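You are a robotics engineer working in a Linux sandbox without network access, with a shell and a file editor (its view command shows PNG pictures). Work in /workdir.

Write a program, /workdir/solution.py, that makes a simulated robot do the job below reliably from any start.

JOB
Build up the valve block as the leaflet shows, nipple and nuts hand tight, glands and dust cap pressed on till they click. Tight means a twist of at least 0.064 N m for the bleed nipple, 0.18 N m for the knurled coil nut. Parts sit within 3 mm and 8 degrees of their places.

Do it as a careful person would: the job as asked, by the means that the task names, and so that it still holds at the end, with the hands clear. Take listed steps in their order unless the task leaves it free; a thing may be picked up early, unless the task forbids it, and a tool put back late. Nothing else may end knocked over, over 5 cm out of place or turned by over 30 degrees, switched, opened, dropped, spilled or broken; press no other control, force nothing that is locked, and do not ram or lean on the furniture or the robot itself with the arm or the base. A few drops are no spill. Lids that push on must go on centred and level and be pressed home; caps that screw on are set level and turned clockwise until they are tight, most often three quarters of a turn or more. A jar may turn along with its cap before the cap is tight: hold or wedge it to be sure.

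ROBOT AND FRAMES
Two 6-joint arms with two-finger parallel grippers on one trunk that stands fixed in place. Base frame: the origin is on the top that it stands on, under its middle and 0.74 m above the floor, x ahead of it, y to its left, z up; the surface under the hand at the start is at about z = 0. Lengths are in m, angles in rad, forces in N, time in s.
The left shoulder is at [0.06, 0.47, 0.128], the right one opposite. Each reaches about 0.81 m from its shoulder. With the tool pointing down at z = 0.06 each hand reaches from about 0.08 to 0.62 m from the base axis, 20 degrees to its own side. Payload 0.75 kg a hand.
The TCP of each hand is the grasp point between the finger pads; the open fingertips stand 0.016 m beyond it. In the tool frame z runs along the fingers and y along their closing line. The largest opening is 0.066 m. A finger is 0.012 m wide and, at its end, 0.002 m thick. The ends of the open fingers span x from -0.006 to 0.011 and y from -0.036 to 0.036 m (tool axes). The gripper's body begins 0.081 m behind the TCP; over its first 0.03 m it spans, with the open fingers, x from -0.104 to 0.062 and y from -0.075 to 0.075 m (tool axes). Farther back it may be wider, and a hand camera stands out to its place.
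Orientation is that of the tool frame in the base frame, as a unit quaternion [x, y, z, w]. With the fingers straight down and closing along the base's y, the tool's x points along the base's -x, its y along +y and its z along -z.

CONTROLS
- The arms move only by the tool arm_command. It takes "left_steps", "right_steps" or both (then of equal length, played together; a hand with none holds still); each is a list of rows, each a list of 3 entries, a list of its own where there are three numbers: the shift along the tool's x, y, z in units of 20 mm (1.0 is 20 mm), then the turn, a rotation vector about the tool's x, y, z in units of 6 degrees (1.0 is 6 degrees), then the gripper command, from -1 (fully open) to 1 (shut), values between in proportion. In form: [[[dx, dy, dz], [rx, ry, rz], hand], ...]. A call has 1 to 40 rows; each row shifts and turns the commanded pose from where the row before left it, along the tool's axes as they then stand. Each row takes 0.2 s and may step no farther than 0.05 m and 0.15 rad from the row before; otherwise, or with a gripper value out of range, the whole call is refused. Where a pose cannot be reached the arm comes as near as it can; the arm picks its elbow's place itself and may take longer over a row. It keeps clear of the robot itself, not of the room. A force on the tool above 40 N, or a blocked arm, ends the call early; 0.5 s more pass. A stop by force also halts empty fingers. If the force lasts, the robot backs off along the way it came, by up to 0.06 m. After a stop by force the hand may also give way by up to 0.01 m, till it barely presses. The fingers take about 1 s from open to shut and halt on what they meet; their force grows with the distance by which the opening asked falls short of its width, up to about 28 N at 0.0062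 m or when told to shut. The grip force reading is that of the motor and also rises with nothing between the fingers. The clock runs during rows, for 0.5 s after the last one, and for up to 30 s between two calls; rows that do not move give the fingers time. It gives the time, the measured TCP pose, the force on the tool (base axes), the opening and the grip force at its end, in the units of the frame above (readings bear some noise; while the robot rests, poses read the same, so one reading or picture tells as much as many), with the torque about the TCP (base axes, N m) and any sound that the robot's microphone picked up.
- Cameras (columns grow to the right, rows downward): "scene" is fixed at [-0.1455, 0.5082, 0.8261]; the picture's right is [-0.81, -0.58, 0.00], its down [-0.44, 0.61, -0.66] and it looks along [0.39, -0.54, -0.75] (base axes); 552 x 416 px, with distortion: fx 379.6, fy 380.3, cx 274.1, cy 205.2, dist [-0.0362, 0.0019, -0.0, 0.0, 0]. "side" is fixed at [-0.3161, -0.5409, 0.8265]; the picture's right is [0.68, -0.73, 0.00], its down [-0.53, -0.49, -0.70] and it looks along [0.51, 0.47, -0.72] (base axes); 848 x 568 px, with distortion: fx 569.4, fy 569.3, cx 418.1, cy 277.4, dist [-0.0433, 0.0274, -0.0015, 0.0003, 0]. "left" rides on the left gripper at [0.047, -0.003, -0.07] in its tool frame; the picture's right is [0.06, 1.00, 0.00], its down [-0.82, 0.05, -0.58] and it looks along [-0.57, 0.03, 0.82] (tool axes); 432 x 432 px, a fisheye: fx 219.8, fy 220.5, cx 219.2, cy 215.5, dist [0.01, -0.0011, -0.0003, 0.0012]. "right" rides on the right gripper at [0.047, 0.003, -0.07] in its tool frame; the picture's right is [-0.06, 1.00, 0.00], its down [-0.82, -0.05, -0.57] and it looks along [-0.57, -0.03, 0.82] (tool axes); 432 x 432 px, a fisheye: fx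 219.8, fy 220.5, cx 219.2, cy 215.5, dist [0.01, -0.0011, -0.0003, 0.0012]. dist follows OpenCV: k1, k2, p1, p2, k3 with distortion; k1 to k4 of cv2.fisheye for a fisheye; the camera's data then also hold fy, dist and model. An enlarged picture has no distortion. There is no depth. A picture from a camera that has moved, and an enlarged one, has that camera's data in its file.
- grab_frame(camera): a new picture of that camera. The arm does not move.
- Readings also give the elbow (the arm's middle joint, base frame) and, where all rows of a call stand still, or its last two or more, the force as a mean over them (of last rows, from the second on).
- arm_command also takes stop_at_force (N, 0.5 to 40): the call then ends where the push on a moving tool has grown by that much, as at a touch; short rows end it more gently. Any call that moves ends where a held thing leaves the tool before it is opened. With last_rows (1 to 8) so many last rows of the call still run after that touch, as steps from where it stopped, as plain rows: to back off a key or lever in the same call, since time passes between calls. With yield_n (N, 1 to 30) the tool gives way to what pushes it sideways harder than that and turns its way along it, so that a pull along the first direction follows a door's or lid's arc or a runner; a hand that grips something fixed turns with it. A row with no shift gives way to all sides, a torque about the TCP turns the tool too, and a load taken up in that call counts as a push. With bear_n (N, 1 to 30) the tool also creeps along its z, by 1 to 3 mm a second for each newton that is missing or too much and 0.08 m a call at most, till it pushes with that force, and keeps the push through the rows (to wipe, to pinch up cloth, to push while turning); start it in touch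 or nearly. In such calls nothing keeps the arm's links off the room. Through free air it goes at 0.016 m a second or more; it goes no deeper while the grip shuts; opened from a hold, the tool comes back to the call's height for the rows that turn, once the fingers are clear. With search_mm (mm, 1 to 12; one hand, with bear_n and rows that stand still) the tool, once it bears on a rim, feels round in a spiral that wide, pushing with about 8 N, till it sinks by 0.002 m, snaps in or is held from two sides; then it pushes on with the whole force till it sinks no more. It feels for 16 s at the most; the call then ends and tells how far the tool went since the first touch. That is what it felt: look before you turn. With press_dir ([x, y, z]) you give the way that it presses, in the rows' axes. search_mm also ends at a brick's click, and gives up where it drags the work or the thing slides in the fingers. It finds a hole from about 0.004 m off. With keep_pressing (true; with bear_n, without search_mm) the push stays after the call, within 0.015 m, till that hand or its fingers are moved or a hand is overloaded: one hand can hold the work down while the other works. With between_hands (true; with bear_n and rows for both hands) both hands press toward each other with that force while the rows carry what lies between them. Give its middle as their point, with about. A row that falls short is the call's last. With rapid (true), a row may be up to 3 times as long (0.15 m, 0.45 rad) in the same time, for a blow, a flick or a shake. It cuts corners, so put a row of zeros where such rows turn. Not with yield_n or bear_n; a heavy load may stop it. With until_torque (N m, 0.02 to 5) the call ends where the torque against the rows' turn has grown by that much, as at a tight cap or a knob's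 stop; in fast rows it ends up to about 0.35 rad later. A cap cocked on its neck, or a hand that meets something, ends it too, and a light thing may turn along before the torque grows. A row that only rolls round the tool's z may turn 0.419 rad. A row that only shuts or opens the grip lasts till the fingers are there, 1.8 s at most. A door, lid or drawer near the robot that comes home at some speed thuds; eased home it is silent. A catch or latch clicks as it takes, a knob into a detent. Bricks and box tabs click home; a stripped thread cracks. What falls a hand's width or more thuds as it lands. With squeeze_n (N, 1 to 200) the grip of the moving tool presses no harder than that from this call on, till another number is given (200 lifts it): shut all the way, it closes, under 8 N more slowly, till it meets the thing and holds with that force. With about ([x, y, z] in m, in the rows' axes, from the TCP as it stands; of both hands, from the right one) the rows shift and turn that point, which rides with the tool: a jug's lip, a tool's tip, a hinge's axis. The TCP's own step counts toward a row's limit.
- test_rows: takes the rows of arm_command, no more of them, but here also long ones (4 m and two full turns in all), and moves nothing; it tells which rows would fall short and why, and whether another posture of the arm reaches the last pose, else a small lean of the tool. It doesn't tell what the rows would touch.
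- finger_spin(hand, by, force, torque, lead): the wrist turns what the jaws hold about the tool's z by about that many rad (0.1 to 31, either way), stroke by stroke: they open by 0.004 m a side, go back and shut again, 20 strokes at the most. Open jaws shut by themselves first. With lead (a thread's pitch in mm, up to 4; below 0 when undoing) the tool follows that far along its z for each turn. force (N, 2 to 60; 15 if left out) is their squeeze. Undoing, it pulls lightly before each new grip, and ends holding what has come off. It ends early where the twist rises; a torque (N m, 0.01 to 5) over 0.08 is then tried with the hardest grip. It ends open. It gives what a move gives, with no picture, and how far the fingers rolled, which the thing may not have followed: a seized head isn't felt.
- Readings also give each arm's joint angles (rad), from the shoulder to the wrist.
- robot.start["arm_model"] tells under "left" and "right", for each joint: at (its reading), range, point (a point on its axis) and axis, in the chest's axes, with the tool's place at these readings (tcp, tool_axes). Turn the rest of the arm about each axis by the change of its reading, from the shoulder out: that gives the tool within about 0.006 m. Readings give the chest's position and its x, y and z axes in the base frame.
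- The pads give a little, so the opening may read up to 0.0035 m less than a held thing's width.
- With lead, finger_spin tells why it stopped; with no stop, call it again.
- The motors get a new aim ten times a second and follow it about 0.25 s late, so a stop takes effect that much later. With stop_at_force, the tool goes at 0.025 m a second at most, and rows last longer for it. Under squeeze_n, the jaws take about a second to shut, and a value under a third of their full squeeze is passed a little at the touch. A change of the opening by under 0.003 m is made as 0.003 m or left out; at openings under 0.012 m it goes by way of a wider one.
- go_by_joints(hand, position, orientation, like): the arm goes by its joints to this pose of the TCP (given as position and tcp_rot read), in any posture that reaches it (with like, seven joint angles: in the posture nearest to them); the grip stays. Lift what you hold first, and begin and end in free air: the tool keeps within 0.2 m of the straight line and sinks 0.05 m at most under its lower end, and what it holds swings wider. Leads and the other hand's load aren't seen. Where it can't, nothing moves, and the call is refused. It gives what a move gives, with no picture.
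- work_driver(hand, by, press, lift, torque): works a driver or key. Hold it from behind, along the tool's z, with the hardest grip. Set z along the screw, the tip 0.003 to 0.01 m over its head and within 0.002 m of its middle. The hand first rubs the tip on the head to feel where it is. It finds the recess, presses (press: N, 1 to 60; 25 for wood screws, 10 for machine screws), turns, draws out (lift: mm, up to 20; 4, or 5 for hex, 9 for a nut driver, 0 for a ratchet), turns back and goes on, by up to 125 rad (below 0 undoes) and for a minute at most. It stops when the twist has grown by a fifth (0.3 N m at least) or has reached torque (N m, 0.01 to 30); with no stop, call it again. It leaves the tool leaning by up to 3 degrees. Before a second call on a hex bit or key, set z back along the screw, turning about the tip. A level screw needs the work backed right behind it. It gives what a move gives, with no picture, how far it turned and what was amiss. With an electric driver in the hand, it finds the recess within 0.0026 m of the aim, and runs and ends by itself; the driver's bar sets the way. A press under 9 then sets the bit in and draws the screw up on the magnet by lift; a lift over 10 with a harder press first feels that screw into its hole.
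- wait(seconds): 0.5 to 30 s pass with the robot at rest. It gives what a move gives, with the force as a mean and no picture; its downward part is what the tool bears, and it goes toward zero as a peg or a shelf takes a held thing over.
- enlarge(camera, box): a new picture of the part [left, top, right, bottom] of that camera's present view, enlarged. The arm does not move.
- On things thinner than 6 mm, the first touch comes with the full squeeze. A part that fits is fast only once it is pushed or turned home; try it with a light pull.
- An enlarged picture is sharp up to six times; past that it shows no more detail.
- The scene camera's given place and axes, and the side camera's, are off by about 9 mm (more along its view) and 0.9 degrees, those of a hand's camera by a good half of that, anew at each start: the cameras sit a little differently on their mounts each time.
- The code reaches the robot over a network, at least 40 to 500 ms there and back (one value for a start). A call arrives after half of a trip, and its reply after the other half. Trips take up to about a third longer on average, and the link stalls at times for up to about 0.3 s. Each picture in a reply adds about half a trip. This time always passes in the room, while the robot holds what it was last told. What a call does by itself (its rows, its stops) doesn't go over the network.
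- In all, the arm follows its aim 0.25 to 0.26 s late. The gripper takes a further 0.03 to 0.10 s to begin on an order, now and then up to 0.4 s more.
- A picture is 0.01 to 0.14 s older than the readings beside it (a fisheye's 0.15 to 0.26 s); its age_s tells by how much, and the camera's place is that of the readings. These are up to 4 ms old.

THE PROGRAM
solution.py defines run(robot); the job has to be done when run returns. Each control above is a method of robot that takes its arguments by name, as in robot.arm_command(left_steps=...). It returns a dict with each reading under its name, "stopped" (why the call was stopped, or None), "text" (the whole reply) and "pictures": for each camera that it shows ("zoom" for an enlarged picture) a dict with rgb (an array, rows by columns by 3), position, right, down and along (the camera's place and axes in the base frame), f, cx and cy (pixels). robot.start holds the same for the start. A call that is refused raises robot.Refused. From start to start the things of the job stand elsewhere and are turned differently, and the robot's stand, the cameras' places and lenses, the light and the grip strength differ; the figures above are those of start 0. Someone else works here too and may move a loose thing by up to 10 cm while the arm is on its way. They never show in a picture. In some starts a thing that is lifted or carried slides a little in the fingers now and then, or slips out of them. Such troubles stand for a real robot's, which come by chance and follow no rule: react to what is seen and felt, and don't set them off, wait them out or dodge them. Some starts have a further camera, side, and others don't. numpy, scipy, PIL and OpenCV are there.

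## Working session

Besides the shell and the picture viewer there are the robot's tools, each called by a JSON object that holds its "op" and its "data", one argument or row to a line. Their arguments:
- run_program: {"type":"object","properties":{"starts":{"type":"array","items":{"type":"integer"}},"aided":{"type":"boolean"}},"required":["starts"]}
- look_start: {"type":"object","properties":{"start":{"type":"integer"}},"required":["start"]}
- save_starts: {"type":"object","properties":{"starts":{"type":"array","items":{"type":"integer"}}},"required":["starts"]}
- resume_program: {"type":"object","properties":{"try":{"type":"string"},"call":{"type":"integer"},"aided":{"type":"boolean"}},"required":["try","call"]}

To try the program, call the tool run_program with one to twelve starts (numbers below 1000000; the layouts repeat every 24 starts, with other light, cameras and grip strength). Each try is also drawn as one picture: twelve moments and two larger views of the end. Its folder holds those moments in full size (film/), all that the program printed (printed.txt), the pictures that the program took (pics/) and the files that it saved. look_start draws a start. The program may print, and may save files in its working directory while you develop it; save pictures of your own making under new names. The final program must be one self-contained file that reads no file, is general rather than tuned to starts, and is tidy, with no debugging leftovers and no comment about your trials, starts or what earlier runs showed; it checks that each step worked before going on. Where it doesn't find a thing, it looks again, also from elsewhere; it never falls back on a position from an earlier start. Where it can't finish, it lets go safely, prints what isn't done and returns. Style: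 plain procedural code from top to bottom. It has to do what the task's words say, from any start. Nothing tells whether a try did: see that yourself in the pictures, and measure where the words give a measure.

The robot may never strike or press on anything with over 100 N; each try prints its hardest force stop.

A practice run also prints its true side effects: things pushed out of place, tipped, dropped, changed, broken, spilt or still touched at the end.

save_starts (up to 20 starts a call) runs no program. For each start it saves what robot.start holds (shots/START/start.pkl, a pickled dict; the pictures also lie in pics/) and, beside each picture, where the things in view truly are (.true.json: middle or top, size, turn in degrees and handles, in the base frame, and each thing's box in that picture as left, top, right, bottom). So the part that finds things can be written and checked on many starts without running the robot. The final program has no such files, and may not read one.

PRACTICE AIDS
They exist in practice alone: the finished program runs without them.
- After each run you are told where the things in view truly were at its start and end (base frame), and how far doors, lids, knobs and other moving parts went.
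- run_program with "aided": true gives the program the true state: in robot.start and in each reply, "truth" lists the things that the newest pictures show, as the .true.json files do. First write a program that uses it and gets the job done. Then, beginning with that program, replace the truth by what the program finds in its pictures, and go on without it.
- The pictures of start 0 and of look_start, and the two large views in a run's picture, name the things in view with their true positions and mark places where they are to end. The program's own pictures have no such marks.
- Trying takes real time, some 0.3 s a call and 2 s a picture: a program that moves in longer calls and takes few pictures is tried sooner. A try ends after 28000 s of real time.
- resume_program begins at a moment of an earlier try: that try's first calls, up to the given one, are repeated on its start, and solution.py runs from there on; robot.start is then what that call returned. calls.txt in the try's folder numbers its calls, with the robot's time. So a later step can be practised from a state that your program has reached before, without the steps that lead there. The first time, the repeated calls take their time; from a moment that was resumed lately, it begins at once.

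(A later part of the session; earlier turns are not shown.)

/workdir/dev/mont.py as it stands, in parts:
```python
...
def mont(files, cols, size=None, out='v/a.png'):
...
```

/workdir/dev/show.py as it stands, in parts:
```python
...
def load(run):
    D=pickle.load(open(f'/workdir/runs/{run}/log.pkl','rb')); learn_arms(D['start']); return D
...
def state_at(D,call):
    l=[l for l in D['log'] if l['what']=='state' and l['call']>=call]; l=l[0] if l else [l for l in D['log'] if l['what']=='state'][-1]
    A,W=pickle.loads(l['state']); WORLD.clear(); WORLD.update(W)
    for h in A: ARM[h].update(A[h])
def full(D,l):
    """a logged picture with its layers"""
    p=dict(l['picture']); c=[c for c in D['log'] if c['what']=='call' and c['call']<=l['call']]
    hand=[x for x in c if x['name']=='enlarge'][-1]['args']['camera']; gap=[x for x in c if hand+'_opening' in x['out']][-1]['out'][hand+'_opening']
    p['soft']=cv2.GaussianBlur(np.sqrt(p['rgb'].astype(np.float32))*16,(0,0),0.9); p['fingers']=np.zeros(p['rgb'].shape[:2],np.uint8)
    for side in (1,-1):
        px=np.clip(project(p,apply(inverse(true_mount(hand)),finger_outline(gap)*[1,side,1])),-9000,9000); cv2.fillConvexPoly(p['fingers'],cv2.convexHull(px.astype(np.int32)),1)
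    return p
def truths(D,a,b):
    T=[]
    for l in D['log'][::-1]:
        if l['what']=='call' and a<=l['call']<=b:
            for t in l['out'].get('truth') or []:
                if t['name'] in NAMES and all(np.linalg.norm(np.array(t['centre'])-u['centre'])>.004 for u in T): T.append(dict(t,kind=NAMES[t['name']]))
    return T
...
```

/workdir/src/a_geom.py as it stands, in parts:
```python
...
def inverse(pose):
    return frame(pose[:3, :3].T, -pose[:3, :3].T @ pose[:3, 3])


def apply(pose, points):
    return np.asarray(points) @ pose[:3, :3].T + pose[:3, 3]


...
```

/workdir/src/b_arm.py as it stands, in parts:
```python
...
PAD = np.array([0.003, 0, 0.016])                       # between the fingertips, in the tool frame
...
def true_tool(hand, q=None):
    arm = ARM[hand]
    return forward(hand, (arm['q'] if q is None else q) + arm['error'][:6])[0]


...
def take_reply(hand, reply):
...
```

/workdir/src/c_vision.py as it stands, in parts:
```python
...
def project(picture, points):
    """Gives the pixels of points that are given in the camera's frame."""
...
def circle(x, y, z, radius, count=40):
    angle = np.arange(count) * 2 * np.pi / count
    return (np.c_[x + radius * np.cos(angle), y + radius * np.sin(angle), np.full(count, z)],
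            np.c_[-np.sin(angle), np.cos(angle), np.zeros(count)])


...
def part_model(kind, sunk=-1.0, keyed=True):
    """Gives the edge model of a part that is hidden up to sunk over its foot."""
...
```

```bash
cd /workdir; cat dev/wrap.py; echo ------; cat dev/exp6.py; echo ------; cat dev/exp8.py; echo -----; cat dev/show.py; echo ----; cat dev/stat.py; echo ----; cat dev/embed.py; echo ----; cat dev/fake.py; echo ---; cat dev/mont.py; echo ---; cat t53.py
```

```text
import pickle, time, traceback
np.set_printoptions(precision=2, suppress=True, linewidth=200)
LOG = []
def slim(p): return {k: v for k, v in p.items() if k not in ('soft', 'edges', 'fingers', 'colours')}
def note(what, **k):
    if 'picture' in k: k['picture'] = slim(k['picture'])
    LOG.append(dict(what=what, call=CALLS[0], fitted=list(WORLD.get('fitted', [])), **k))
CALLS = [0]
class Spy:
    def __init__(s, r): s.r = r; s.start = r.start; s.Refused = r.Refused
    def __getattr__(s, name):
        def f(**k):
            try: out = getattr(s.r, name)(**k)
            except s.Refused as e:
                LOG.append(dict(what='refused', name=name, args=k, text=str(e), call=CALLS[0])); raise
            CALLS[0] += 1
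            LOG.append(dict(what='call', name=name, call=CALLS[0], args={a: (len(b) if a.endswith('steps') else b) for a, b in k.items()}, out=out,
                            aim={h: ARM[h]['aim'] for h in ARM}))
            return out
        return f
def checkpoint(tag):
    LOG.append(dict(what='state', tag=tag, call=CALLS[0], state=pickle.dumps(({h: {k: v for k, v in a.items() if k != 'lens'} for h, a in ARM.items()}, WORLD))))
def dump(robot):
    pickle.dump(dict(log=LOG, start=robot.start), open('log.pkl', 'wb'))
def restore(robot):
    import base64, zlib
    S=pickle.loads(zlib.decompress(base64.b85decode(STATES)))
    def gap(s):
        if 'left_joint angles' in robot.start: return sum(np.abs(np.array(robot.start[h+'_joint angles'])[JOINTS]-s[0][h]['q']).sum() for h in HANDS)
        C=camera_pose(robot.start['pictures']['zoom']); ARM.update(s[0])
        return min(np.abs(forward(h,s[0][h]['q'])[0]@s[0][h]['mount']-C).sum() for h in HANDS)
    A,W,X=min(S,key=gap); ARM.update(A); WORLD.update(W)
    for h in HANDS: ARM[h]['lens']['rgb']=np.zeros((432,432,3),np.uint8)
    return X
def truth_near(reply,place,name):
    c=[t for t in reply.get('truth') or [] if name in t['name'] and np.hypot(t['centre'][0]-place[0],t['centre'][1]-place[1])<.02]
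    return c[0] if c else None
------
def run(robot):
    robot=Spy(robot); learn_arms(robot.start); WORLD.update(parts=[],racks=[],fitted=[],views=[],clicked=False,leaflet=upright([0,.13,0]))
    try:
        for hand in HANDS: fix_aim(robot,hand)
        WORLD['busy']='right'
        for hand in HANDS: calibrate_hand(robot,hand)
        survey(robot); checkpoint('survey')
        if len(WORLD['parts'])!=18: print(len(WORLD['parts']),'parts')
        failed=[]
        for kind in KINDS:
            for place in KINDS[kind]['places']:
                if place in failed and kind in('cap','gland','nut'): continue
                try: assemble(robot,kind,place)
                except Trouble as e: print(CALLS[0],e); failed.append(place); checkpoint('failed')
        for place in TUBES: inspect(robot,WORLD['busy'],'coil',place,True)
        park(robot,WORLD['busy'])
    except Exception: print(traceback.format_exc()[-500:])
    finally: dump(robot)
------
def seal_trials(robot,place,offsets):
    kind='seal'; parts=[p for p in WORLD['parts'] if p['kind']==kind]
    way=plan(robot,parts,place); part=way['part']; hand=way['hand']
    look_at_part(robot,hand,part,heading_of(way['take'])); way=plan(robot,[part],place,[hand]); held=grip(robot,way)
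    WORLD['parts']=[p for p in WORLD['parts'] if p is not part]; rise(robot,hand,.03); yaw=heading_of(way['put']); hover=spot_of(place,hover_height(kind))
    carry(robot,hand,kind,held,pose_for(held,hover,yaw)); held=look_at_held(robot,hand,kind,held)
    for dx,dy in offsets:
        if tilt_of(np.diag([-1,1,-1])@held[:3,:3]@np.eye(3))>.5 or held[2,3]<.006: break
        block=block_in(picture_of_block(robot,hand,place,spot_of(place,0)),extent(kind,true_tool(hand)@held))
        mouth=apply(block,[*place,.102])+true_tool(hand)[:3,:3]@[dx*MM,dy*MM,0]; goal=pose_for(held,mouth,yaw)@held
        e=enter(robot,hand,kind,held,goal); gap=true_tool(hand)[:3,:3].T@((true_tool(hand)@held)[:3,3]-apply(block,[*place,.102]))
        l=e and lower(robot,hand,held,goal,.091); z=foot_height(hand,held); F=ARM[hand]['reply'][hand+'_force'][2]
        new=look_at_held(robot,hand,kind,held); c=inverse(held)@new
        note('trial',asked=np.array([dx,dy])*MM,gap=gap,entered=e,lowered=l,z=z,F=F,move=new[:3,3]-held[:3,3],turn=rotvec(new[:3,:3]@held[:3,:3].T)*.0573,roll=roll_of(hand,true_tool(hand)))
        held=new; rise(robot,hand,hover[2]+.003-foot_height(hand,held),.005); go(robot,hand,within_reach(hand,pose_for(held,hover+[0,0,.003],yaw)),.005); fix_aim(robot,hand)
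        held=look_at_held(robot,hand,kind,held)
    return hand,held
def drop(robot,hand,rng):
    for _ in range(50):
        spot=spot_of((rng.uniform(.0,.26)*(1 if apply(inverse(WORLD['block']),ARM[hand]['shoulder'])[0]>0 else -1),rng.uniform(-.1,.08)),rng.uniform(.12,.17))
        pose=frame(tool_axes(bearing(hand,spot)+rng.uniform(-1,1),rng.uniform(-.2,.2)),spot)
        if reach_left(hand,pose)>.01 and clearance(apply(pose,hand_points(.06)),standing_things())>.015: break
    travel(robot,hand,shifted(pose,[0,.03*ARM[hand]['side'],0]),.035); go(robot,hand,pose,.005,opening=.06); WORLD['held']=None
def run(robot):
    robot=Spy(robot); learn_arms(robot.start); WORLD.update(parts=[],racks=[],fitted=[],views=[],clicked=False,leaflet=upright([0,.13,0]))
    rng=np.random.default_rng(int(abs(robot.start['left_position'][0]*1e5+robot.start['right_position'][1]*1e6)))
    try:
        for hand in HANDS: fix_aim(robot,hand)
        WORLD['busy']='right'
        for hand in HANDS: calibrate_hand(robot,hand)
        survey(robot); checkpoint('survey')
        for place,offs,sq in ((TUBES[0],[(0,0),(.7,0),(-.7,0),(0,1.3),(1.3,0),(-1.3,0)],200),(TUBES[2],[(0,0),(0,-1.3),(-1.3,0),(1.3,0),(0,2),(2,0)],200)):
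            KINDS['seal']['squeeze']=sq
            try: hand,held=seal_trials(robot,place,offs)
            except Trouble as e: print(CALLS[0],e); hand=WORLD['busy']; rise(robot,hand,.04)
            if place==TUBES[0]: drop(robot,hand,rng)
            else: set_fingers(robot,hand,.04); rise(robot,hand,.03)
        for kind in ('nut','coil','plunger','piston','gland','cap','nipple'):
            try:
                place=KINDS[kind]['places'][0]; way=plan(robot,[p for p in WORLD['parts'] if p['kind']==kind],place); part=way['part']; hand=way['hand']
                look_at_part(robot,hand,part,heading_of(way['take'])); way=plan(robot,[part],place,[hand]); held=grip(robot,way)
                WORLD['parts']=[p for p in WORLD['parts'] if p is not part]; rise(robot,hand,.03); drop(robot,hand,rng)
            except Trouble as e: print(CALLS[0],kind,e); come_free(robot,kind)
        checkpoint('dropped'); old=list(WORLD['parts']); c0=len(LOG)
        pictures=[p for hand in sorted(HANDS,key=lambda h:h!=WORLD['busy']) for p in survey_pictures(robot,hand)]
        checkpoint('surveyed'); T=[]
        for l in LOG[c0:]:
            if l['what']=='call':
                for t in l['out'].get('truth') or []:
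                    if all(np.hypot(*(t['centre'][:2]-p['pose'][:2,3]))>.008 or t.get('tilt',0)>20 for p in old) and all(np.linalg.norm(np.array(t['centre'])-u['centre'])>.004 for u in T) and max(t['size'])<.07: T.append(t)
        for t in sorted(T,key=lambda t:t['centre'][1]*-ARM[WORLD['busy']]['side']):
            c=np.array(t['centre']); hand='left' if c[1]>0 else 'right'
            if c[2]<-.01: continue
            make_way(robot,hand)
            for roll in (-1.2,1.2):
                travel(robot,hand,viewpoint(hand,c,.213+max(0,c[2]-.04),.06,bearing(hand,c)+roll),opening=FULLY_OPEN)
                note('close',picture=photograph_around(robot,hand,c[None],.05),truth=t,hand=hand)
        checkpoint('end')
    except Exception: print(traceback.format_exc()[-500:])
    finally: dump(robot)
-----
import pickle,sys,re,glob
for f in sorted(glob.glob('/workdir/src/*.py')): exec(open(f).read())
np.set_printoptions(precision=1,suppress=True,linewidth=220)
def load(run):
    D=pickle.load(open(f'/workdir/runs/{run}/log.pkl','rb')); learn_arms(D['start']); return D
NAMES={'piston':'piston','piston gland':'gland','bleed nipple':'nipple','dust cap':'cap','valve plunger':'plunger','coil seal':'seal','solenoid coil':'coil','knurled coil nut':'nut'}
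def note(*a,**k): pass
def state_at(D,call):
    l=[l for l in D['log'] if l['what']=='state' and l['call']>=call]; l=l[0] if l else [l for l in D['log'] if l['what']=='state'][-1]
    A,W=pickle.loads(l['state']); WORLD.clear(); WORLD.update(W)
    for h in A: ARM[h].update(A[h])
def full(D,l):
    """a logged picture with its layers"""
    p=dict(l['picture']); c=[c for c in D['log'] if c['what']=='call' and c['call']<=l['call']]
    hand=[x for x in c if x['name']=='enlarge'][-1]['args']['camera']; gap=[x for x in c if hand+'_opening' in x['out']][-1]['out'][hand+'_opening']
    p['soft']=cv2.GaussianBlur(np.sqrt(p['rgb'].astype(np.float32))*16,(0,0),0.9); p['fingers']=np.zeros(p['rgb'].shape[:2],np.uint8)
    for side in (1,-1):
        px=np.clip(project(p,apply(inverse(true_mount(hand)),finger_outline(gap)*[1,side,1])),-9000,9000); cv2.fillConvexPoly(p['fingers'],cv2.convexHull(px.astype(np.int32)),1)
    return p
def truths(D,a,b):
    T=[]
    for l in D['log'][::-1]:
        if l['what']=='call' and a<=l['call']<=b:
            for t in l['out'].get('truth') or []:
                if t['name'] in NAMES and all(np.linalg.norm(np.array(t['centre'])-u['centre'])>.004 for u in T): T.append(dict(t,kind=NAMES[t['name']]))
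    return T
def extra(t):
    keep=[l for l in t.split('\n') if l and not re.match(r'(clock|left_|right_|chest|left joints allow|right joints allow)',l)]
    return ' | '.join(keep)
def show(run,verbose=False,a=0,b=9999):
    D=load(run); last=None
    for l in D['log']:
        w=l['what']
        if w=='call' and l['name'] not in('enlarge','test_rows'):
            o=l['out']; h=l['args'].get('hand') or [k for k in l['args'] if k.endswith('steps')][0][:-6] if l['name']!='wait' else 'left'; last=(o,h)
        if not a<=l['call']<=b: continue
        if w=='call':
            if l['name'] in('enlarge','test_rows'): continue
            x=extra(o['text'])
            if verbose: print(l['call'],'%.0f'%o['clock'],l['name'][:3],list(l['args'].values()) if l['name']=='arm_command' else '',np.array(o[h+'_position'])*1000,np.array(o[h+'_force']),'%.2f'%o[h+'_wrist_torque'][2],'%.1f %.0f'%(o[h+'_opening']*1000,o[h+'_finger_force']),x)
            elif x: print(l['call'],l['name'],x)
        elif w in('survey','state','shiver','found','after') or w=='twist' and not verbose: 
            if w=='state': print(l['call'],'---',l['tag'])
        else:
            s=[]
            for k,v in l.items():
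                if k in('what','call','fitted','picture','sunk','before','now','foot','mount','hand') or k=='pose' and w!='look' and w!='check': continue
                if isinstance(v,np.ndarray) and v.shape==(4,4): v=np.r_[v[:3,3]*1000,np.degrees(rotvec(v[:3,:3]))] if k!='held' else v[:3,3]*1000
                elif isinstance(v,np.ndarray): v=v*1000
                elif isinstance(v,float): v='%.1f'%(v*1000) if k in('width','to','z','low') else '%.2f'%v
                s.append('%s=%s'%(k,v))
            if w in('lower','bear','enter') and last: s.append('F=%s'%np.array(last[0][last[1]+'_force']))
            print(l['call'],w,*s)
if __name__=='__main__':
    a=sys.argv[1:]; show(a[0],len(a)>1 and a[1]=='v',*map(int,a[2:]))
----
from show import *
def lines(run):
    D=pickle.load(open(f'/workdir/runs/{run}/log.pkl','rb')); line=''; out=[]; tw=None
    for l in D['log']:
        w=l['what']
        if w=='plan': plan='%s l%+.2f c%.1f %s'%(l['hand'][0],l['lean'] if 'lean' in l else l['take'][2,0],l['cost'],'MOVE ' if 'spot' in l else '')
        elif w=='look': line+='[%d %s look%.2f d%.0f '%(l['call'],l['kind'],l['share'],np.linalg.norm(l['pose'][:2,3]-l['foot'][:2])*1000)
        elif w=='down': dn=l['miss']*1000
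        elif w=='grip': line+=plan+'dn%.0f/%+.0f w%.0f '%(np.hypot(*dn[:2]),dn[2],l['width']*1000)
        elif w=='held': c=l['change']; line+='| h%.2f(%.0f,%.0f,%.0f) '%(l['share'],c[0,3]*1000,c[2,3]*1000,np.degrees(rotvec(c[:3,:3]))[1])
        elif w=='aim' and l['tries']>7: line+='a! '
        elif w=='enter': g=l['gap']*1000; line+='e%.1f/%+.0f '%(np.hypot(*g[:2]),g[2]) if g[2]<1.5 else ''
        elif w=='pull': line+='pull%+.1f '%((l['z']-l['low'])*1000)
        elif w=='twist': tw=l
        elif w=='trouble': line+='TROUBLE@%d %s '%(l['call'],re.sub(r'stopped in row|\(.*?\)','',l['why'])[:32])
        elif w=='seen':
            if tw: line+='turned %.1f tw %.2f '%(tw['turned'],tw['twist']); tw=None
            line+='SEEN(m%.2f c%.1f dz%+.0f%s) '%(l['match'],l['colour'],l['local'][2,3]*1000-KINDS[l['kind']]['seat'],' y%+.0f'%np.degrees(yaw_of(l['local'])) if l['kind']=='coil' else '')
        elif w=='found': line+='SURVEY%d '%len(l['parts'])
        elif w=='call' and 'heard' in l['out']['text']: line+=re.search(r'heard: (.*)',l['out']['text']).group(1)+' '
        elif w=='state' and l['tag']!='trouble': out.append('%4d %s %s'%(l['call'],l['tag'],line)); line=''
    return out+[line]
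if __name__=='__main__':
    pat=sys.argv[1]
    for r in sys.argv[2:]:
        for x in lines(r):
            if re.search(pat,x): print(r[9:],x)
----
"""append checkpoints to solution.py: embed.py run:call ..."""
import pickle,sys,base64,zlib
S=[]
for a in sys.argv[1:]:
    run,call=a.split(':'); D=pickle.load(open(f'/workdir/runs/{run}/log.pkl','rb'))
    l=[l for l in D['log'] if l['what']=='state' and l['call']==int(call)][-1]
    A,W=pickle.loads(l['state'])
    for h in A:
        if 'lens' not in A[h]: A[h]['lens']={k:v for k,v in D['start']['pictures'][h].items() if k!='rgb'}
        A[h]['lens'].pop('rgb',None)
        A[h]['reply']={k:v for k,v in A[h]['reply'].items() if k not in('pictures','truth')}; A[h]['sounds']=''
    S.append((A,W,l.get('extra')))
open('/workdir/solution.py','a').write('\nSTATES=%r\n'%base64.b85encode(zlib.compress(pickle.dumps(S))))
----
"""kinematic stand-in, to catch slips of the pen before a try"""
import pickle,sys,json,glob,time
exec(open('/workdir/solution.py').read())
class Fake:
    class Refused(Exception): pass
    def __init__(s,n):
        s.start=pickle.load(open(f'/workdir/shots/{n}/start.pkl','rb')); s.t=0; s.open={h:.066 for h in HANDS}; s.T={}; s.q={}; s.w=.012
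        s.start['truth']=[t for f in glob.glob(f'/workdir/shots/{n}/pics/*.true.json') for t in (lambda d:d if isinstance(d,list) else d['things'])(json.load(open(f)))]
        nut=[t for t in s.start['truth'] if 'nut' in t['name']][0]; s.start['truth']+=[dict(nut,centre=[nut['centre'][0]+dx,np.sign(nut['centre'][1])*y,0]) for dx,y in((-.05,.15),(-.06,.29))]
    def reply(s):
        o=dict(stopped=None,text='heard: snap',clock=s.t,truth=s.start['truth'])
        for h in HANDS:
            q=s.q.get(h,ARM[h]['zero']); q=q+(sag(h,q)-ARM[h]['drift'])*(h in s.q); T=forward(h,q)[0]
            o.update({h+'_position':T[:3,3].tolist(),h+'_tcp_rot':Rotation.from_matrix(T[:3,:3]).as_quat(),h+'_joint angles':np.insert(q,2,0).tolist(),h+'_opening':s.open[h],h+'_force':[0,0,0],h+'_wrist_torque':[0,0,.4*(WORLD.get('turned',0)>(38 if s.w<.02 else 20))]})
        return o
    def go_by_joints(s,hand,position,orientation,like=None):
        s.T[hand]=frame(Rotation.from_quat(orientation).as_matrix(),position); s.q[hand]=backward(hand,s.T[hand],ARM[hand]['q']); s.t+=1.2; return s.reply()
    def arm_command(s,**k):
        for h in HANDS:
            for d,r,g in k.get(h+'_steps',[]):
                assert np.linalg.norm(d)*.02<=.05 and (np.linalg.norm(r)*np.radians(6)<=.15 or np.hypot(r[0],r[1])==0),(d,r)
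                s.T[h]=s.T[h]@frame(rot(np.array(r)*np.radians(6)),np.array(d)*.02); s.q[h]=backward(h,s.T[h],s.q[h]); s.t+=.2; s.open[h]=.033*(1-g) if g<1 else s.w
                q=s.q[h]
                if q[2]<.41 or (q<ARM[h]['limits'][:,0]).any() or (q>ARM[h]['limits'][:,1]).any(): print('LIMIT',h,q)
        s.t+=.7; return s.reply()
    def test_rows(s,**k): return dict(text='')
    def enlarge(s,camera,box):
        h=camera; q=s.q[h]+sag(h,s.q[h])-ARM[h]['drift']; C=forward(h,q)[0]@ARM[h]['mount']
        return dict(pictures=dict(zoom=dict(rgb=np.zeros((432,432,3),np.uint8),position=C[:3,3],right=C[:3,0],down=C[:3,1],along=C[:3,2],f=300,cx=216,cy=400)))
BL={0:(.181,-.017,-91),1:(.164,-.01,-90),2:(.155,-.007,-90),3:(.126,-.031,90),4:(.184,-.018,-90),5:(.133,-.026,89),6:(.165,.004,-90),7:(.188,.008,91),8:(.153,-.02,-89),9:(.17,-.011,-90),10:(.2,-.002,-90),11:(.197,-.016,-91),12:(.121,.014,90),13:(.173,-.017,-90)}
def view_block(robot,hand,anywhere):
    b=BL[N]; WORLD['block']=upright([b[0],b[1],0],np.radians(b[2])); WORLD['views'].append((hand,0,0)); return True
_measure=measure
def measure(picture,kind,foot,yaw,*a):
    _measure(picture,kind,foot,yaw,*a); F.w=KINDS[kind]['width']*MM; return upright(foot,yaw),1
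_held=look_at_held
def look_at_held(robot,hand,kind,held): _held(robot,hand,kind,held); return held
def dump(robot): pass
NAMES={'piston':'piston','piston gland':'gland','bleed nipple':'nipple','dust cap':'cap','valve plunger':'plunger','coil seal':'seal','solenoid coil':'coil','knurled coil nut':'nut'}
def find_all(pictures):
    WORLD['parts']=[]
    if N==10: WORLD['leaflet']=upright([-.12,.188,0],-.31)
    else: WORLD['leaflet']=upright([0,.21,0])
    for t in F.start['truth']:
        k=NAMES[t['name']]; foot=np.r_[t['centre'][:2],KINDS[k]['rest']*MM]
        if all(np.linalg.norm(p['pose'][:2,3]-foot[:2])>.02 for p in WORLD['parts']):
            WORLD['parts'].append(dict(kind=k,pose=upright(foot,np.radians(t['yaw'])),ground=0.))
            if KINDS[k]['rest']: WORLD['racks'].append((*foot[:2],.03,.036))
_mip=measure_in_place; ONCE=set()
def still_there(robot,hand,part,f=still_there): f(robot,hand,part); return True
def measure_in_place(picture,block,kind,place,known=False):
    _mip(picture,block,kind,place); up=.006*((kind,N) not in ONCE); ONCE.add((kind,N)); return upright([*place,size_of(kind,'seat')+up],up*50)
def holds_fast(robot,hand,held,f=holds_fast): f(robot,hand,held); return True
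def checkpoint(t): pass
if __name__=='__main__':
  for N in map(int,sys.argv[1:]):
    LOG.clear(); WORLD.clear(); F=Fake(N); t=time.time(); run(F); print('start',N,'sim %.0f real %.0f'%(F.t,time.time()-t),'views',len(WORLD['views']))
    for l in LOG:
        if l['what']=='arc': print('     arc %.1f %.1f'%(l['low'],l['high']))
        if l['what']=='plan': print('  ',l['kind'],l['hand'],'%.2f lean %.2f take %.0f put %.0f'%(l['cost'],l['take'][2,0],np.degrees(roll_of(l['hand'],l['take'])),np.degrees(roll_of(l['hand'],l['put']))),l.get('spot',''))
---
import sys, cv2, numpy as np
def mont(files, cols, size=None, out='v/a.png'):
    ims=[cv2.imread(f) if isinstance(f,str) else f for f in files]
    if size is None: size=ims[0].shape[1]
    h=int(ims[0].shape[0]*size/ims[0].shape[1])
    ims=[cv2.resize(i,(size,h),interpolation=cv2.INTER_AREA) for i in ims]
    for f,i in zip(files,ims):
        if isinstance(f,str): cv2.putText(i,f.split('/')[-1][:-4],(3,12),0,0.4,(0,255,255),1)
    while len(ims)%cols: ims.append(np.zeros_like(ims[0]))
    cv2.imwrite(out,np.vstack([np.hstack(ims[i:i+cols]) for i in range(0,len(ims),cols)]))
if __name__=='__main__':
    mont(sys.argv[3:],int(sys.argv[1]),int(sys.argv[2]))
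---
import sys; sys.path.insert(0,'/workdir/dev')
from show import *
from mont import mont
F=[]; S={}
for n in (0,2,4,5,7,9):
    D=load('017_start%d'%n); cd=[l['call'] for l in D['log'] if l['what']=='state' and l['tag']=='dropped'][0]; state_at(D,cd); S[n]=dict(world=pickle.loads(pickle.dumps(dict(WORLD))),pictures=[],truth=[],arm={h:{k:v for k,v in ARM[h].items() if k not in('reply','lens')} for h in HANDS})
    for l in D['log']:
        if l['what']=='survey' and l['call']>cd: p=full(D,l); p.pop('soft'); S[n]['pictures'].append(p)
        if l['what']=='close':
            p=full(D,l); p.pop('soft')
            if F and F[-1]['truth'] is l['truth']: F[-1]['pictures'].append(p)
            else: F.append(dict(n=n,truth=l['truth'],kind=NAMES[l['truth']['name']],pictures=[p])); S[n]['truth'].append(l['truth'])
pickle.dump((F,S),open('fallen.pkl','wb'))
print(F[3]['truth'])
ims=[]
for i,f in enumerate(F):
    im=f['pictures'][0]['rgb'][...,::-1].copy(); t=f['truth']; cv2.putText(im,'%d s%d %s t%.0f z%.0f'%(i,f['n'],f['kind'],t.get('tilt',0),t['centre'][2]*1000),(3,30),0,1,(0,255,255),2); ims.append(im)
print(len(ims)); mont(ims,10,190)
```

```bash
cd /workdir; ls runs/017_start4; head -5 runs/017_start4/calls.txt; cd dev; python3 stat.py 'there' 017_start0 017_start2 017_start4 017_start5 017_start7 017_start9 2>&1 | head -80
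```

```text
calls.txt
film
film.png
log.pkl
pics
printed.txt
solution.py
1 0.8 s go_by_joints
2 1.6 s go_by_joints
3 4.6 s arm_command
4 6.8 s arm_command
5 6.9 s enlarge
```

```bash
cd /workdir; cat > t54.py <<'E'
import sys; sys.path.insert(0,'/workdir/dev')
from show import *
from mont import mont
ims=[]
for n in (0,2,4,5,7,9):
    D=load('017_start%d'%n)
    for l in D['log']:
        if l['what']=='there':
            T=[t for t in truths(D,l['call']-1,l['call']) if t['kind']==l['kind']]
            d=min([np.hypot(*(t['centre'][:2]-l['pose'][:2,3])) for t in T] or [9])
            print(n,l['call'],l['kind'],np.round(l['shift']*1000,1),'bare %.2f col %.2f'%(l['bare'],l['colour']),'true d %.1f'%(d*1000))
            if np.linalg.norm(l['shift'])>.003:
                state_at(D,l['call']); p=full(D,l); im=p['rgb'][...,::-1].copy(); seen=inverse(p['pose'])@l['pose']
                pts,_=part_model(l['kind'])(inverse(seen)[:3,3])
                for u,v in project(p,apply(seen,pts)): cv2.circle(im,(int(u),int(v)),1,(0,255,255),-1)
                ims.append(im)
mont(ims,4,400)
E
python3 t54.py; cd dev; python3 show.py 017_start4 v 326 342
```

```text
0 79 seal [-0.4  0. ] bare 0.00 col 0.91 true d 4.0
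0 173 seal [-0.1 -0.1] bare 0.00 col 0.93 true d 3.8
0 274 nut [-0.1 -1.1] bare 0.05 col 0.91 true d 139.1
0 288 coil [-0.3 -0.3] bare 0.13 col 0.83 true d 4.1
0 303 plunger [-0.3  0.3] bare 0.00 col 0.01 true d 3.6
0 317 piston [-0.4  0.6] bare 0.02 col 0.65 true d 5.1
0 331 gland [-0.5  0.3] bare 0.01 col 0.92 true d 5.1
0 346 cap [0.  0.6] bare 0.01 col 0.96 true d 4.0
0 361 nipple [-0.3  0.8] bare 0.00 col 0.99 true d 3.6
2 79 seal [-0.4  0.9] bare 0.00 col 0.87 true d 3.8
2 188 seal [-0.6  1. ] bare 0.00 col 0.86 true d 4.1
2 288 nut [-0.3  0. ] bare 0.06 col 0.87 true d 2.2
2 302 coil [0.3 0.9] bare 0.25 col 0.84 true d 5.8
2 319 plunger [0.1 0.8] bare 0.00 col 0.05 true d 2.9
2 333 piston [-0.4  0.6] bare 0.07 col 0.60 true d 3.0
2 348 gland [0.2 0.7] bare 0.01 col 0.89 true d 3.0
2 362 cap [-0.4  0.9] bare 0.04 col 0.93 true d 3.6
2 377 nipple [-0.1  1. ] bare 0.00 col 1.00 true d 2.8
4 79 seal [0.4 0.5] bare 0.00 col 0.87 true d 3.2
4 179 seal [0.  0.9] bare 0.00 col 0.86 true d 3.4
4 276 nut [0.1 0. ] bare 0.04 col 0.91 true d 103.9
4 291 coil [0.3 2. ] bare 0.10 col 0.96 true d 9000.0
4 306 plunger [-0.1 -0.7] bare 0.00 col 0.16 true d 2.2
4 320 piston [-0.4 -0.4] bare 0.04 col 0.64 true d 1.2
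4 334 gland [ 0.  -0.7] bare 0.02 col 0.92 true d 1.0
4 352 cap [ 0.3 -0.6] bare 0.04 col 0.92 true d 0.8
4 367 nipple [0.4 0. ] bare 0.00 col 1.00 true d 1.7
5 80 seal [-0.8  0.7] bare 0.00 col 0.88 true d 4.7
5 198 seal [-0.9  1.7] bare 0.00 col 0.78 true d 4.2
5 277 nut [-0.6  0.4] bare 0.05 col 0.92 true d 3.3
5 293 coil [ 0.6 -0.9] bare 0.13 col 0.96 true d 10.8
5 310 plunger [0.4 1. ] bare 0.00 col 0.28 true d 7.1
5 325 piston [ 0.2 -0.4] bare 0.02 col 0.70 true d 7.0
5 343 gland [ 0.5 -0.2] bare 0.01 col 0.95 true d 7.4
5 365 cap [0.9 1.2] bare 0.08 col 0.89 true d 8.1
5 380 nipple [-0.3 -0.3] bare 0.00 col 0.99 true d 6.6
7 78 seal [-0.5  0.5] bare 0.00 col 0.90 true d 4.8
7 192 seal [-0.5  1.4] bare 0.00 col 0.84 true d 4.2
7 270 nut [8.6 8.2] bare 1.00 col 0.00 true d 79.6
7 282 coil [ 0.  -0.3] bare 0.25 col 0.86 true d 10.3
7 301 plunger [-0.7  0.6] bare 0.00 col 0.38 true d 5.0
7 316 piston [-0.4  0.8] bare 0.06 col 0.61 true d 5.6
7 330 gland [-0.7  0.2] bare 0.01 col 0.90 true d 6.3
7 344 cap [-0.1  0.7] bare 0.02 col 0.96 true d 6.5
7 359 nipple [-0.4  0.9] bare 0.00 col 1.00 true d 5.3
9 79 seal [0.2 0.7] bare 0.00 col 0.88 true d 1.7
9 183 seal [-0.1  0.6] bare 0.00 col 0.90 true d 2.8
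9 281 nut [0.3 0. ] bare 0.06 col 0.80 true d 185.4
9 295 coil [0.5 0. ] bare 0.42 col 0.79 true d 5.6
9 311 plunger [-0.6  1. ] bare 0.00 col 0.13 true d 1.3
9 328 piston [-0.4  0.6] bare 0.05 col 0.57 true d 1.2
9 345 gland [-5.9  9.8] bare 1.00 col 0.00 true d 72.6
9 357 cap [-0.4  0.5] bare 0.02 col 0.95 true d 0.8
9 372 nipple [-0.1  0.8] bare 0.00 col 0.97 true d 1.2
327 plan kind=gland take=[ 70.  169.3  25.5 155.9  90.    0. ] held=[ 3.   0.  25.5] cost=0.27 put=[148.5  41.6  68.8 180.   -0.    0. ]
328 504 arm [10] [ 60.9 155.5 143.8] [-0.4 -5.7  1.2] -0.02 50.5 0 
329 505 go_  [ 60.9 155.5 143.8] [ 0.1 -0.4 -0.8] -0.04 50.5 0 
330 look kind=gland pose=[ 63.2 173.    0.3  -0.    0.1   3.7] share=0.88
332 plan kind=gland take=[ 62.4 170.1  25.5 142.8 109.6   0. ] held=[ 3.   0.  25.5] cost=0.27 put=[148.5  41.6  68.8 180.   -0.    0. ]
333 509 arm [11] [ 58.8 170.4  41. ] [ 0.3 -0.1  3.4] -0.07 50.5 0 
334 there kind=gland shift=[ 0.  -0.7] bare=0.02 colour=0.92
335 510 arm [5] [ 62.2 164.6  33. ] [ 2.5  0.1 19.4] 0.06 50.8 2 
336 511 arm [2] [ 64.  163.4  32.2] [ 3.6 -1.5 27.5] -0.03 51.2 2 
337 512 arm [2] [ 63.7 163.6  32.2] [ 4.6 -3.7 34.3] -0.14 51.5 2 
338 514 arm [2] [ 64.  163.5  32.5] [0.8 2.3 4.9] 0.04 50.7 1 stops so far: 1, the hardest at 45 N | stopped in row 2 (left hand): the force on the tool passed its limit at 45 N (the readings are from after the stop); the commanded pose is now the measured one
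339 514 arm [2] [ 64.  163.4  32.7] [1.1 1.6 2.1] -0.03 50.7 0 stops so far: 1, the hardest at 45 N
340 515 arm [1] [ 62.7 163.2  32.7] [-0.9 -0.3  0.7] -0.03 62.6 0 stops so far: 1, the hardest at 45 N
341 517 arm [6] [ 61.5 163.3  61.1] [-0.2 -0.4 -6.5] -0.01 62.6 0 stops so far: 1, the hardest at 45 N
```

```bash
cd /workdir; cat > t55.py <<'E'
import sys; sys.path.insert(0,'/workdir/dev')
from show import *
from mont import mont
D=load('017_start4'); ims=[]
for l in D['log']:
    if l['what'] in('there','look') and 328<=l['call']<=335: ims.append(l['picture']['rgb'][...,::-1].copy())
    if l['what']=='call' and l['call'] in (333,335,337,341):
        print(l['call'],list(l['out'].get('pictures',{})))
        for t in l['out'].get('truth') or []:
            if np.hypot(t['centre'][0]-.063,t['centre'][1]-.173)<.06: print('   ',t['name'],np.array(t['centre'])*1000,t.get('tilt'))
state_at(D,335)
for l in D['log']:
    if l['what']=='call' and l['call'] in (333,335,337):
        take_reply('left',l['out']); print(apply(true_tool('left'),PAD)*1000)
import glob; print(sorted(glob.glob('runs/017_start4/pics/*'))[-5:])
mont(ims,2,500)
E
python3 t55.py
```

```text
333 []
    piston [ 89. 171.  14.] 90
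    piston gland [ 63. 174.   9.] 0
335 []
    piston [ 92. 169.  12.] 105
    piston gland [ 62. 173.   9.] 0
337 []
    piston [ 93. 169.  12.] 105
    piston gland [ 62. 173.   9.] 0
341 []
    piston [ 90. 170.  12.] 105
    piston gland [ 63. 173.   9.] 0
[ 63.1 173.4  24.5]
[ 66.4 167.3  16.4]
[ 67.9 166.   15.5]
['runs/017_start4/pics/467_zoom.png', 'runs/017_start4/pics/469_zoom.json', 'runs/017_start4/pics/469_zoom.png', 'runs/017_start4/pics/471_zoom.json', 'runs/017_start4/pics/471_zoom.png']
```

View /workdir/v/a.png

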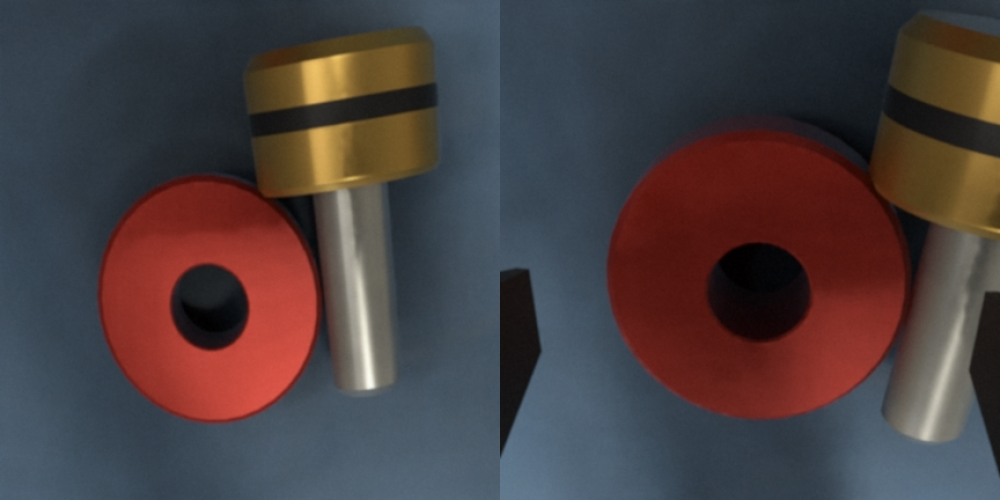

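```bash
cd /workdir; cat > t56.py <<'E'
import sys; sys.path.insert(0,'/workdir/dev')
from show import *
from mont import mont
F,S=pickle.load(open('fallen.pkl','rb'))
ims=[]
for k in sys.argv[1].split(','):
  for i,f in enumerate(F):
    if f['kind']==k:
      for p in f['pictures']:
        im=p['rgb'][66:366,66:366,::-1].copy(); t=f['truth']; cv2.putText(im,'%d s%d t%.0f z%.0f'%(i,f['n'],t.get('tilt',0),t['centre'][2]*1000),(3,24),0,.8,(0,255,255),2); ims.append(im)
print(len(ims)); mont(ims,8,220)
print(F[3]['truth'])
E
python3 t56.py nut,coil,cap
```

```text
34
{'name': 'solenoid coil', 'centre': [0.232, -0.197, 0.017], 'size': [0.038, 0.048, 0.04], 'yaw': 0.0, 'tilt': 90, 'foot_top_z': [-0.011, 0.045]}
```

View /workdir/v/a.png

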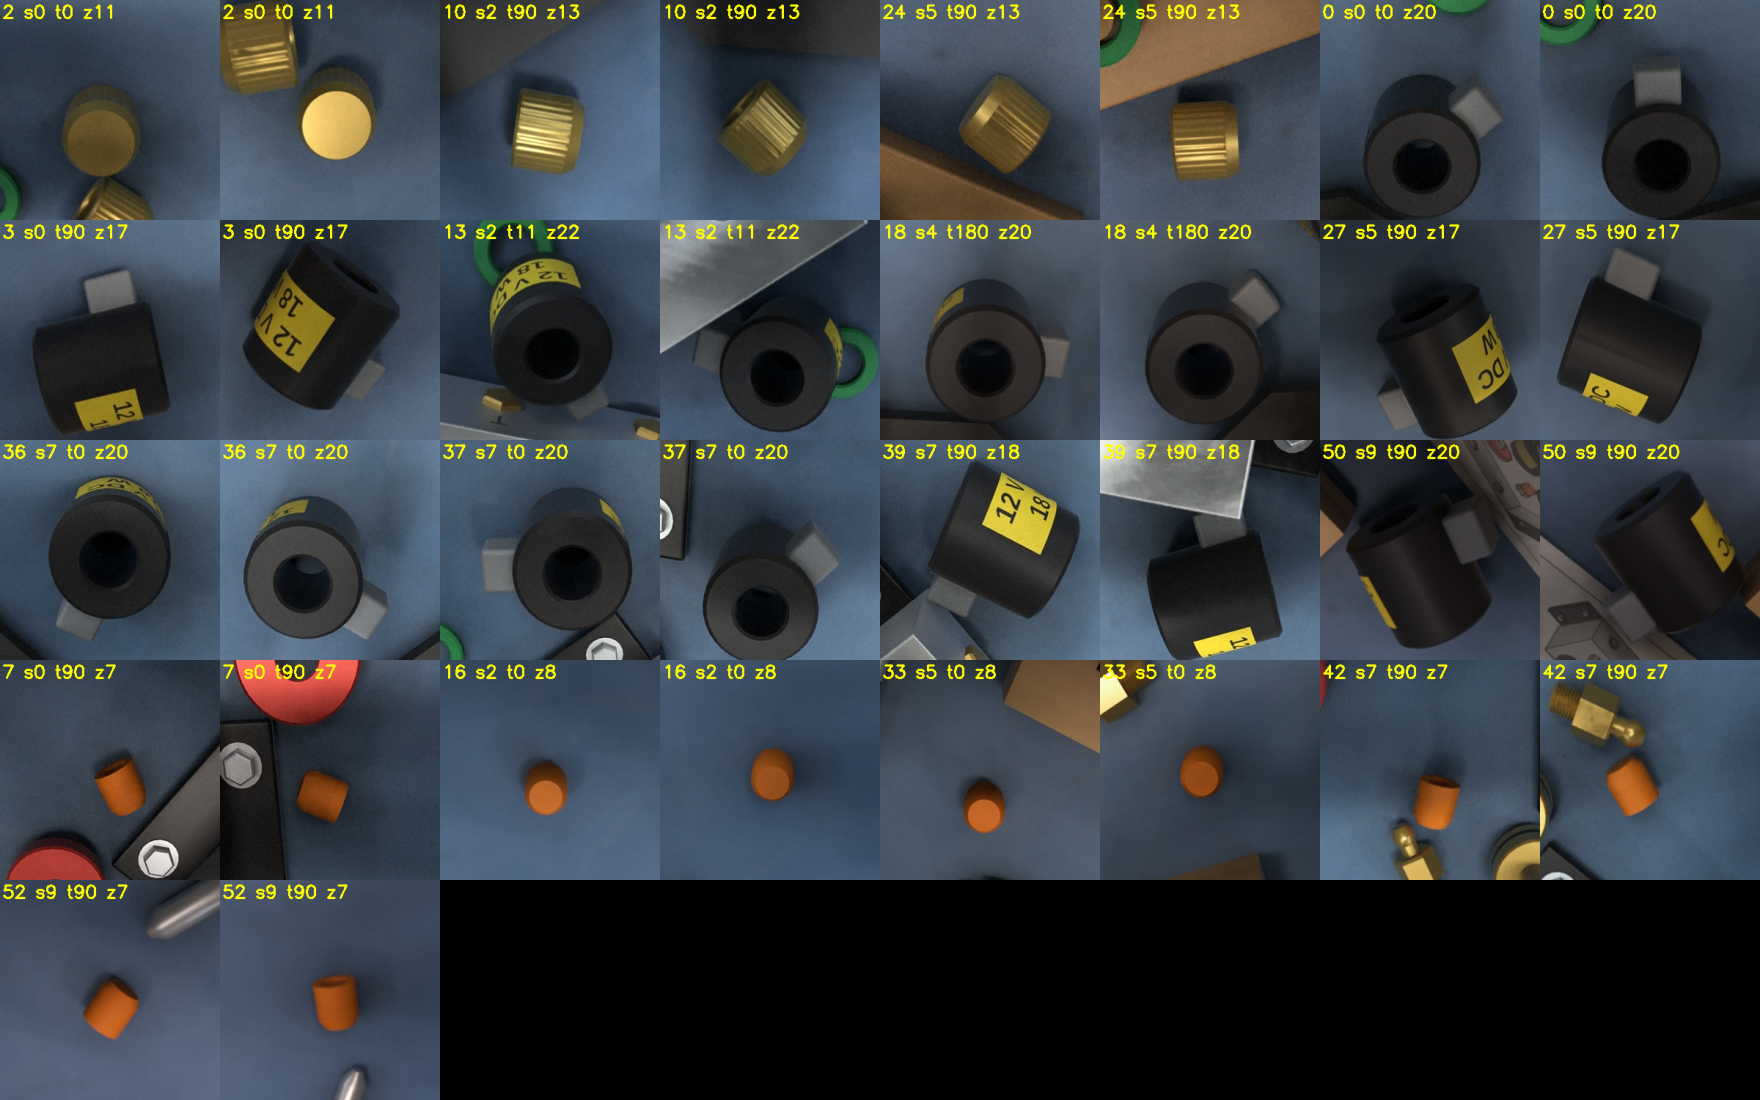

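```bash
cd /workdir; python3 t56.py piston,gland,nipple,plunger
```

```text
54
{'name': 'solenoid coil', 'centre': [0.232, -0.197, 0.017], 'size': [0.038, 0.048, 0.04], 'yaw': 0.0, 'tilt': 90, 'foot_top_z': [-0.011, 0.045]}
```

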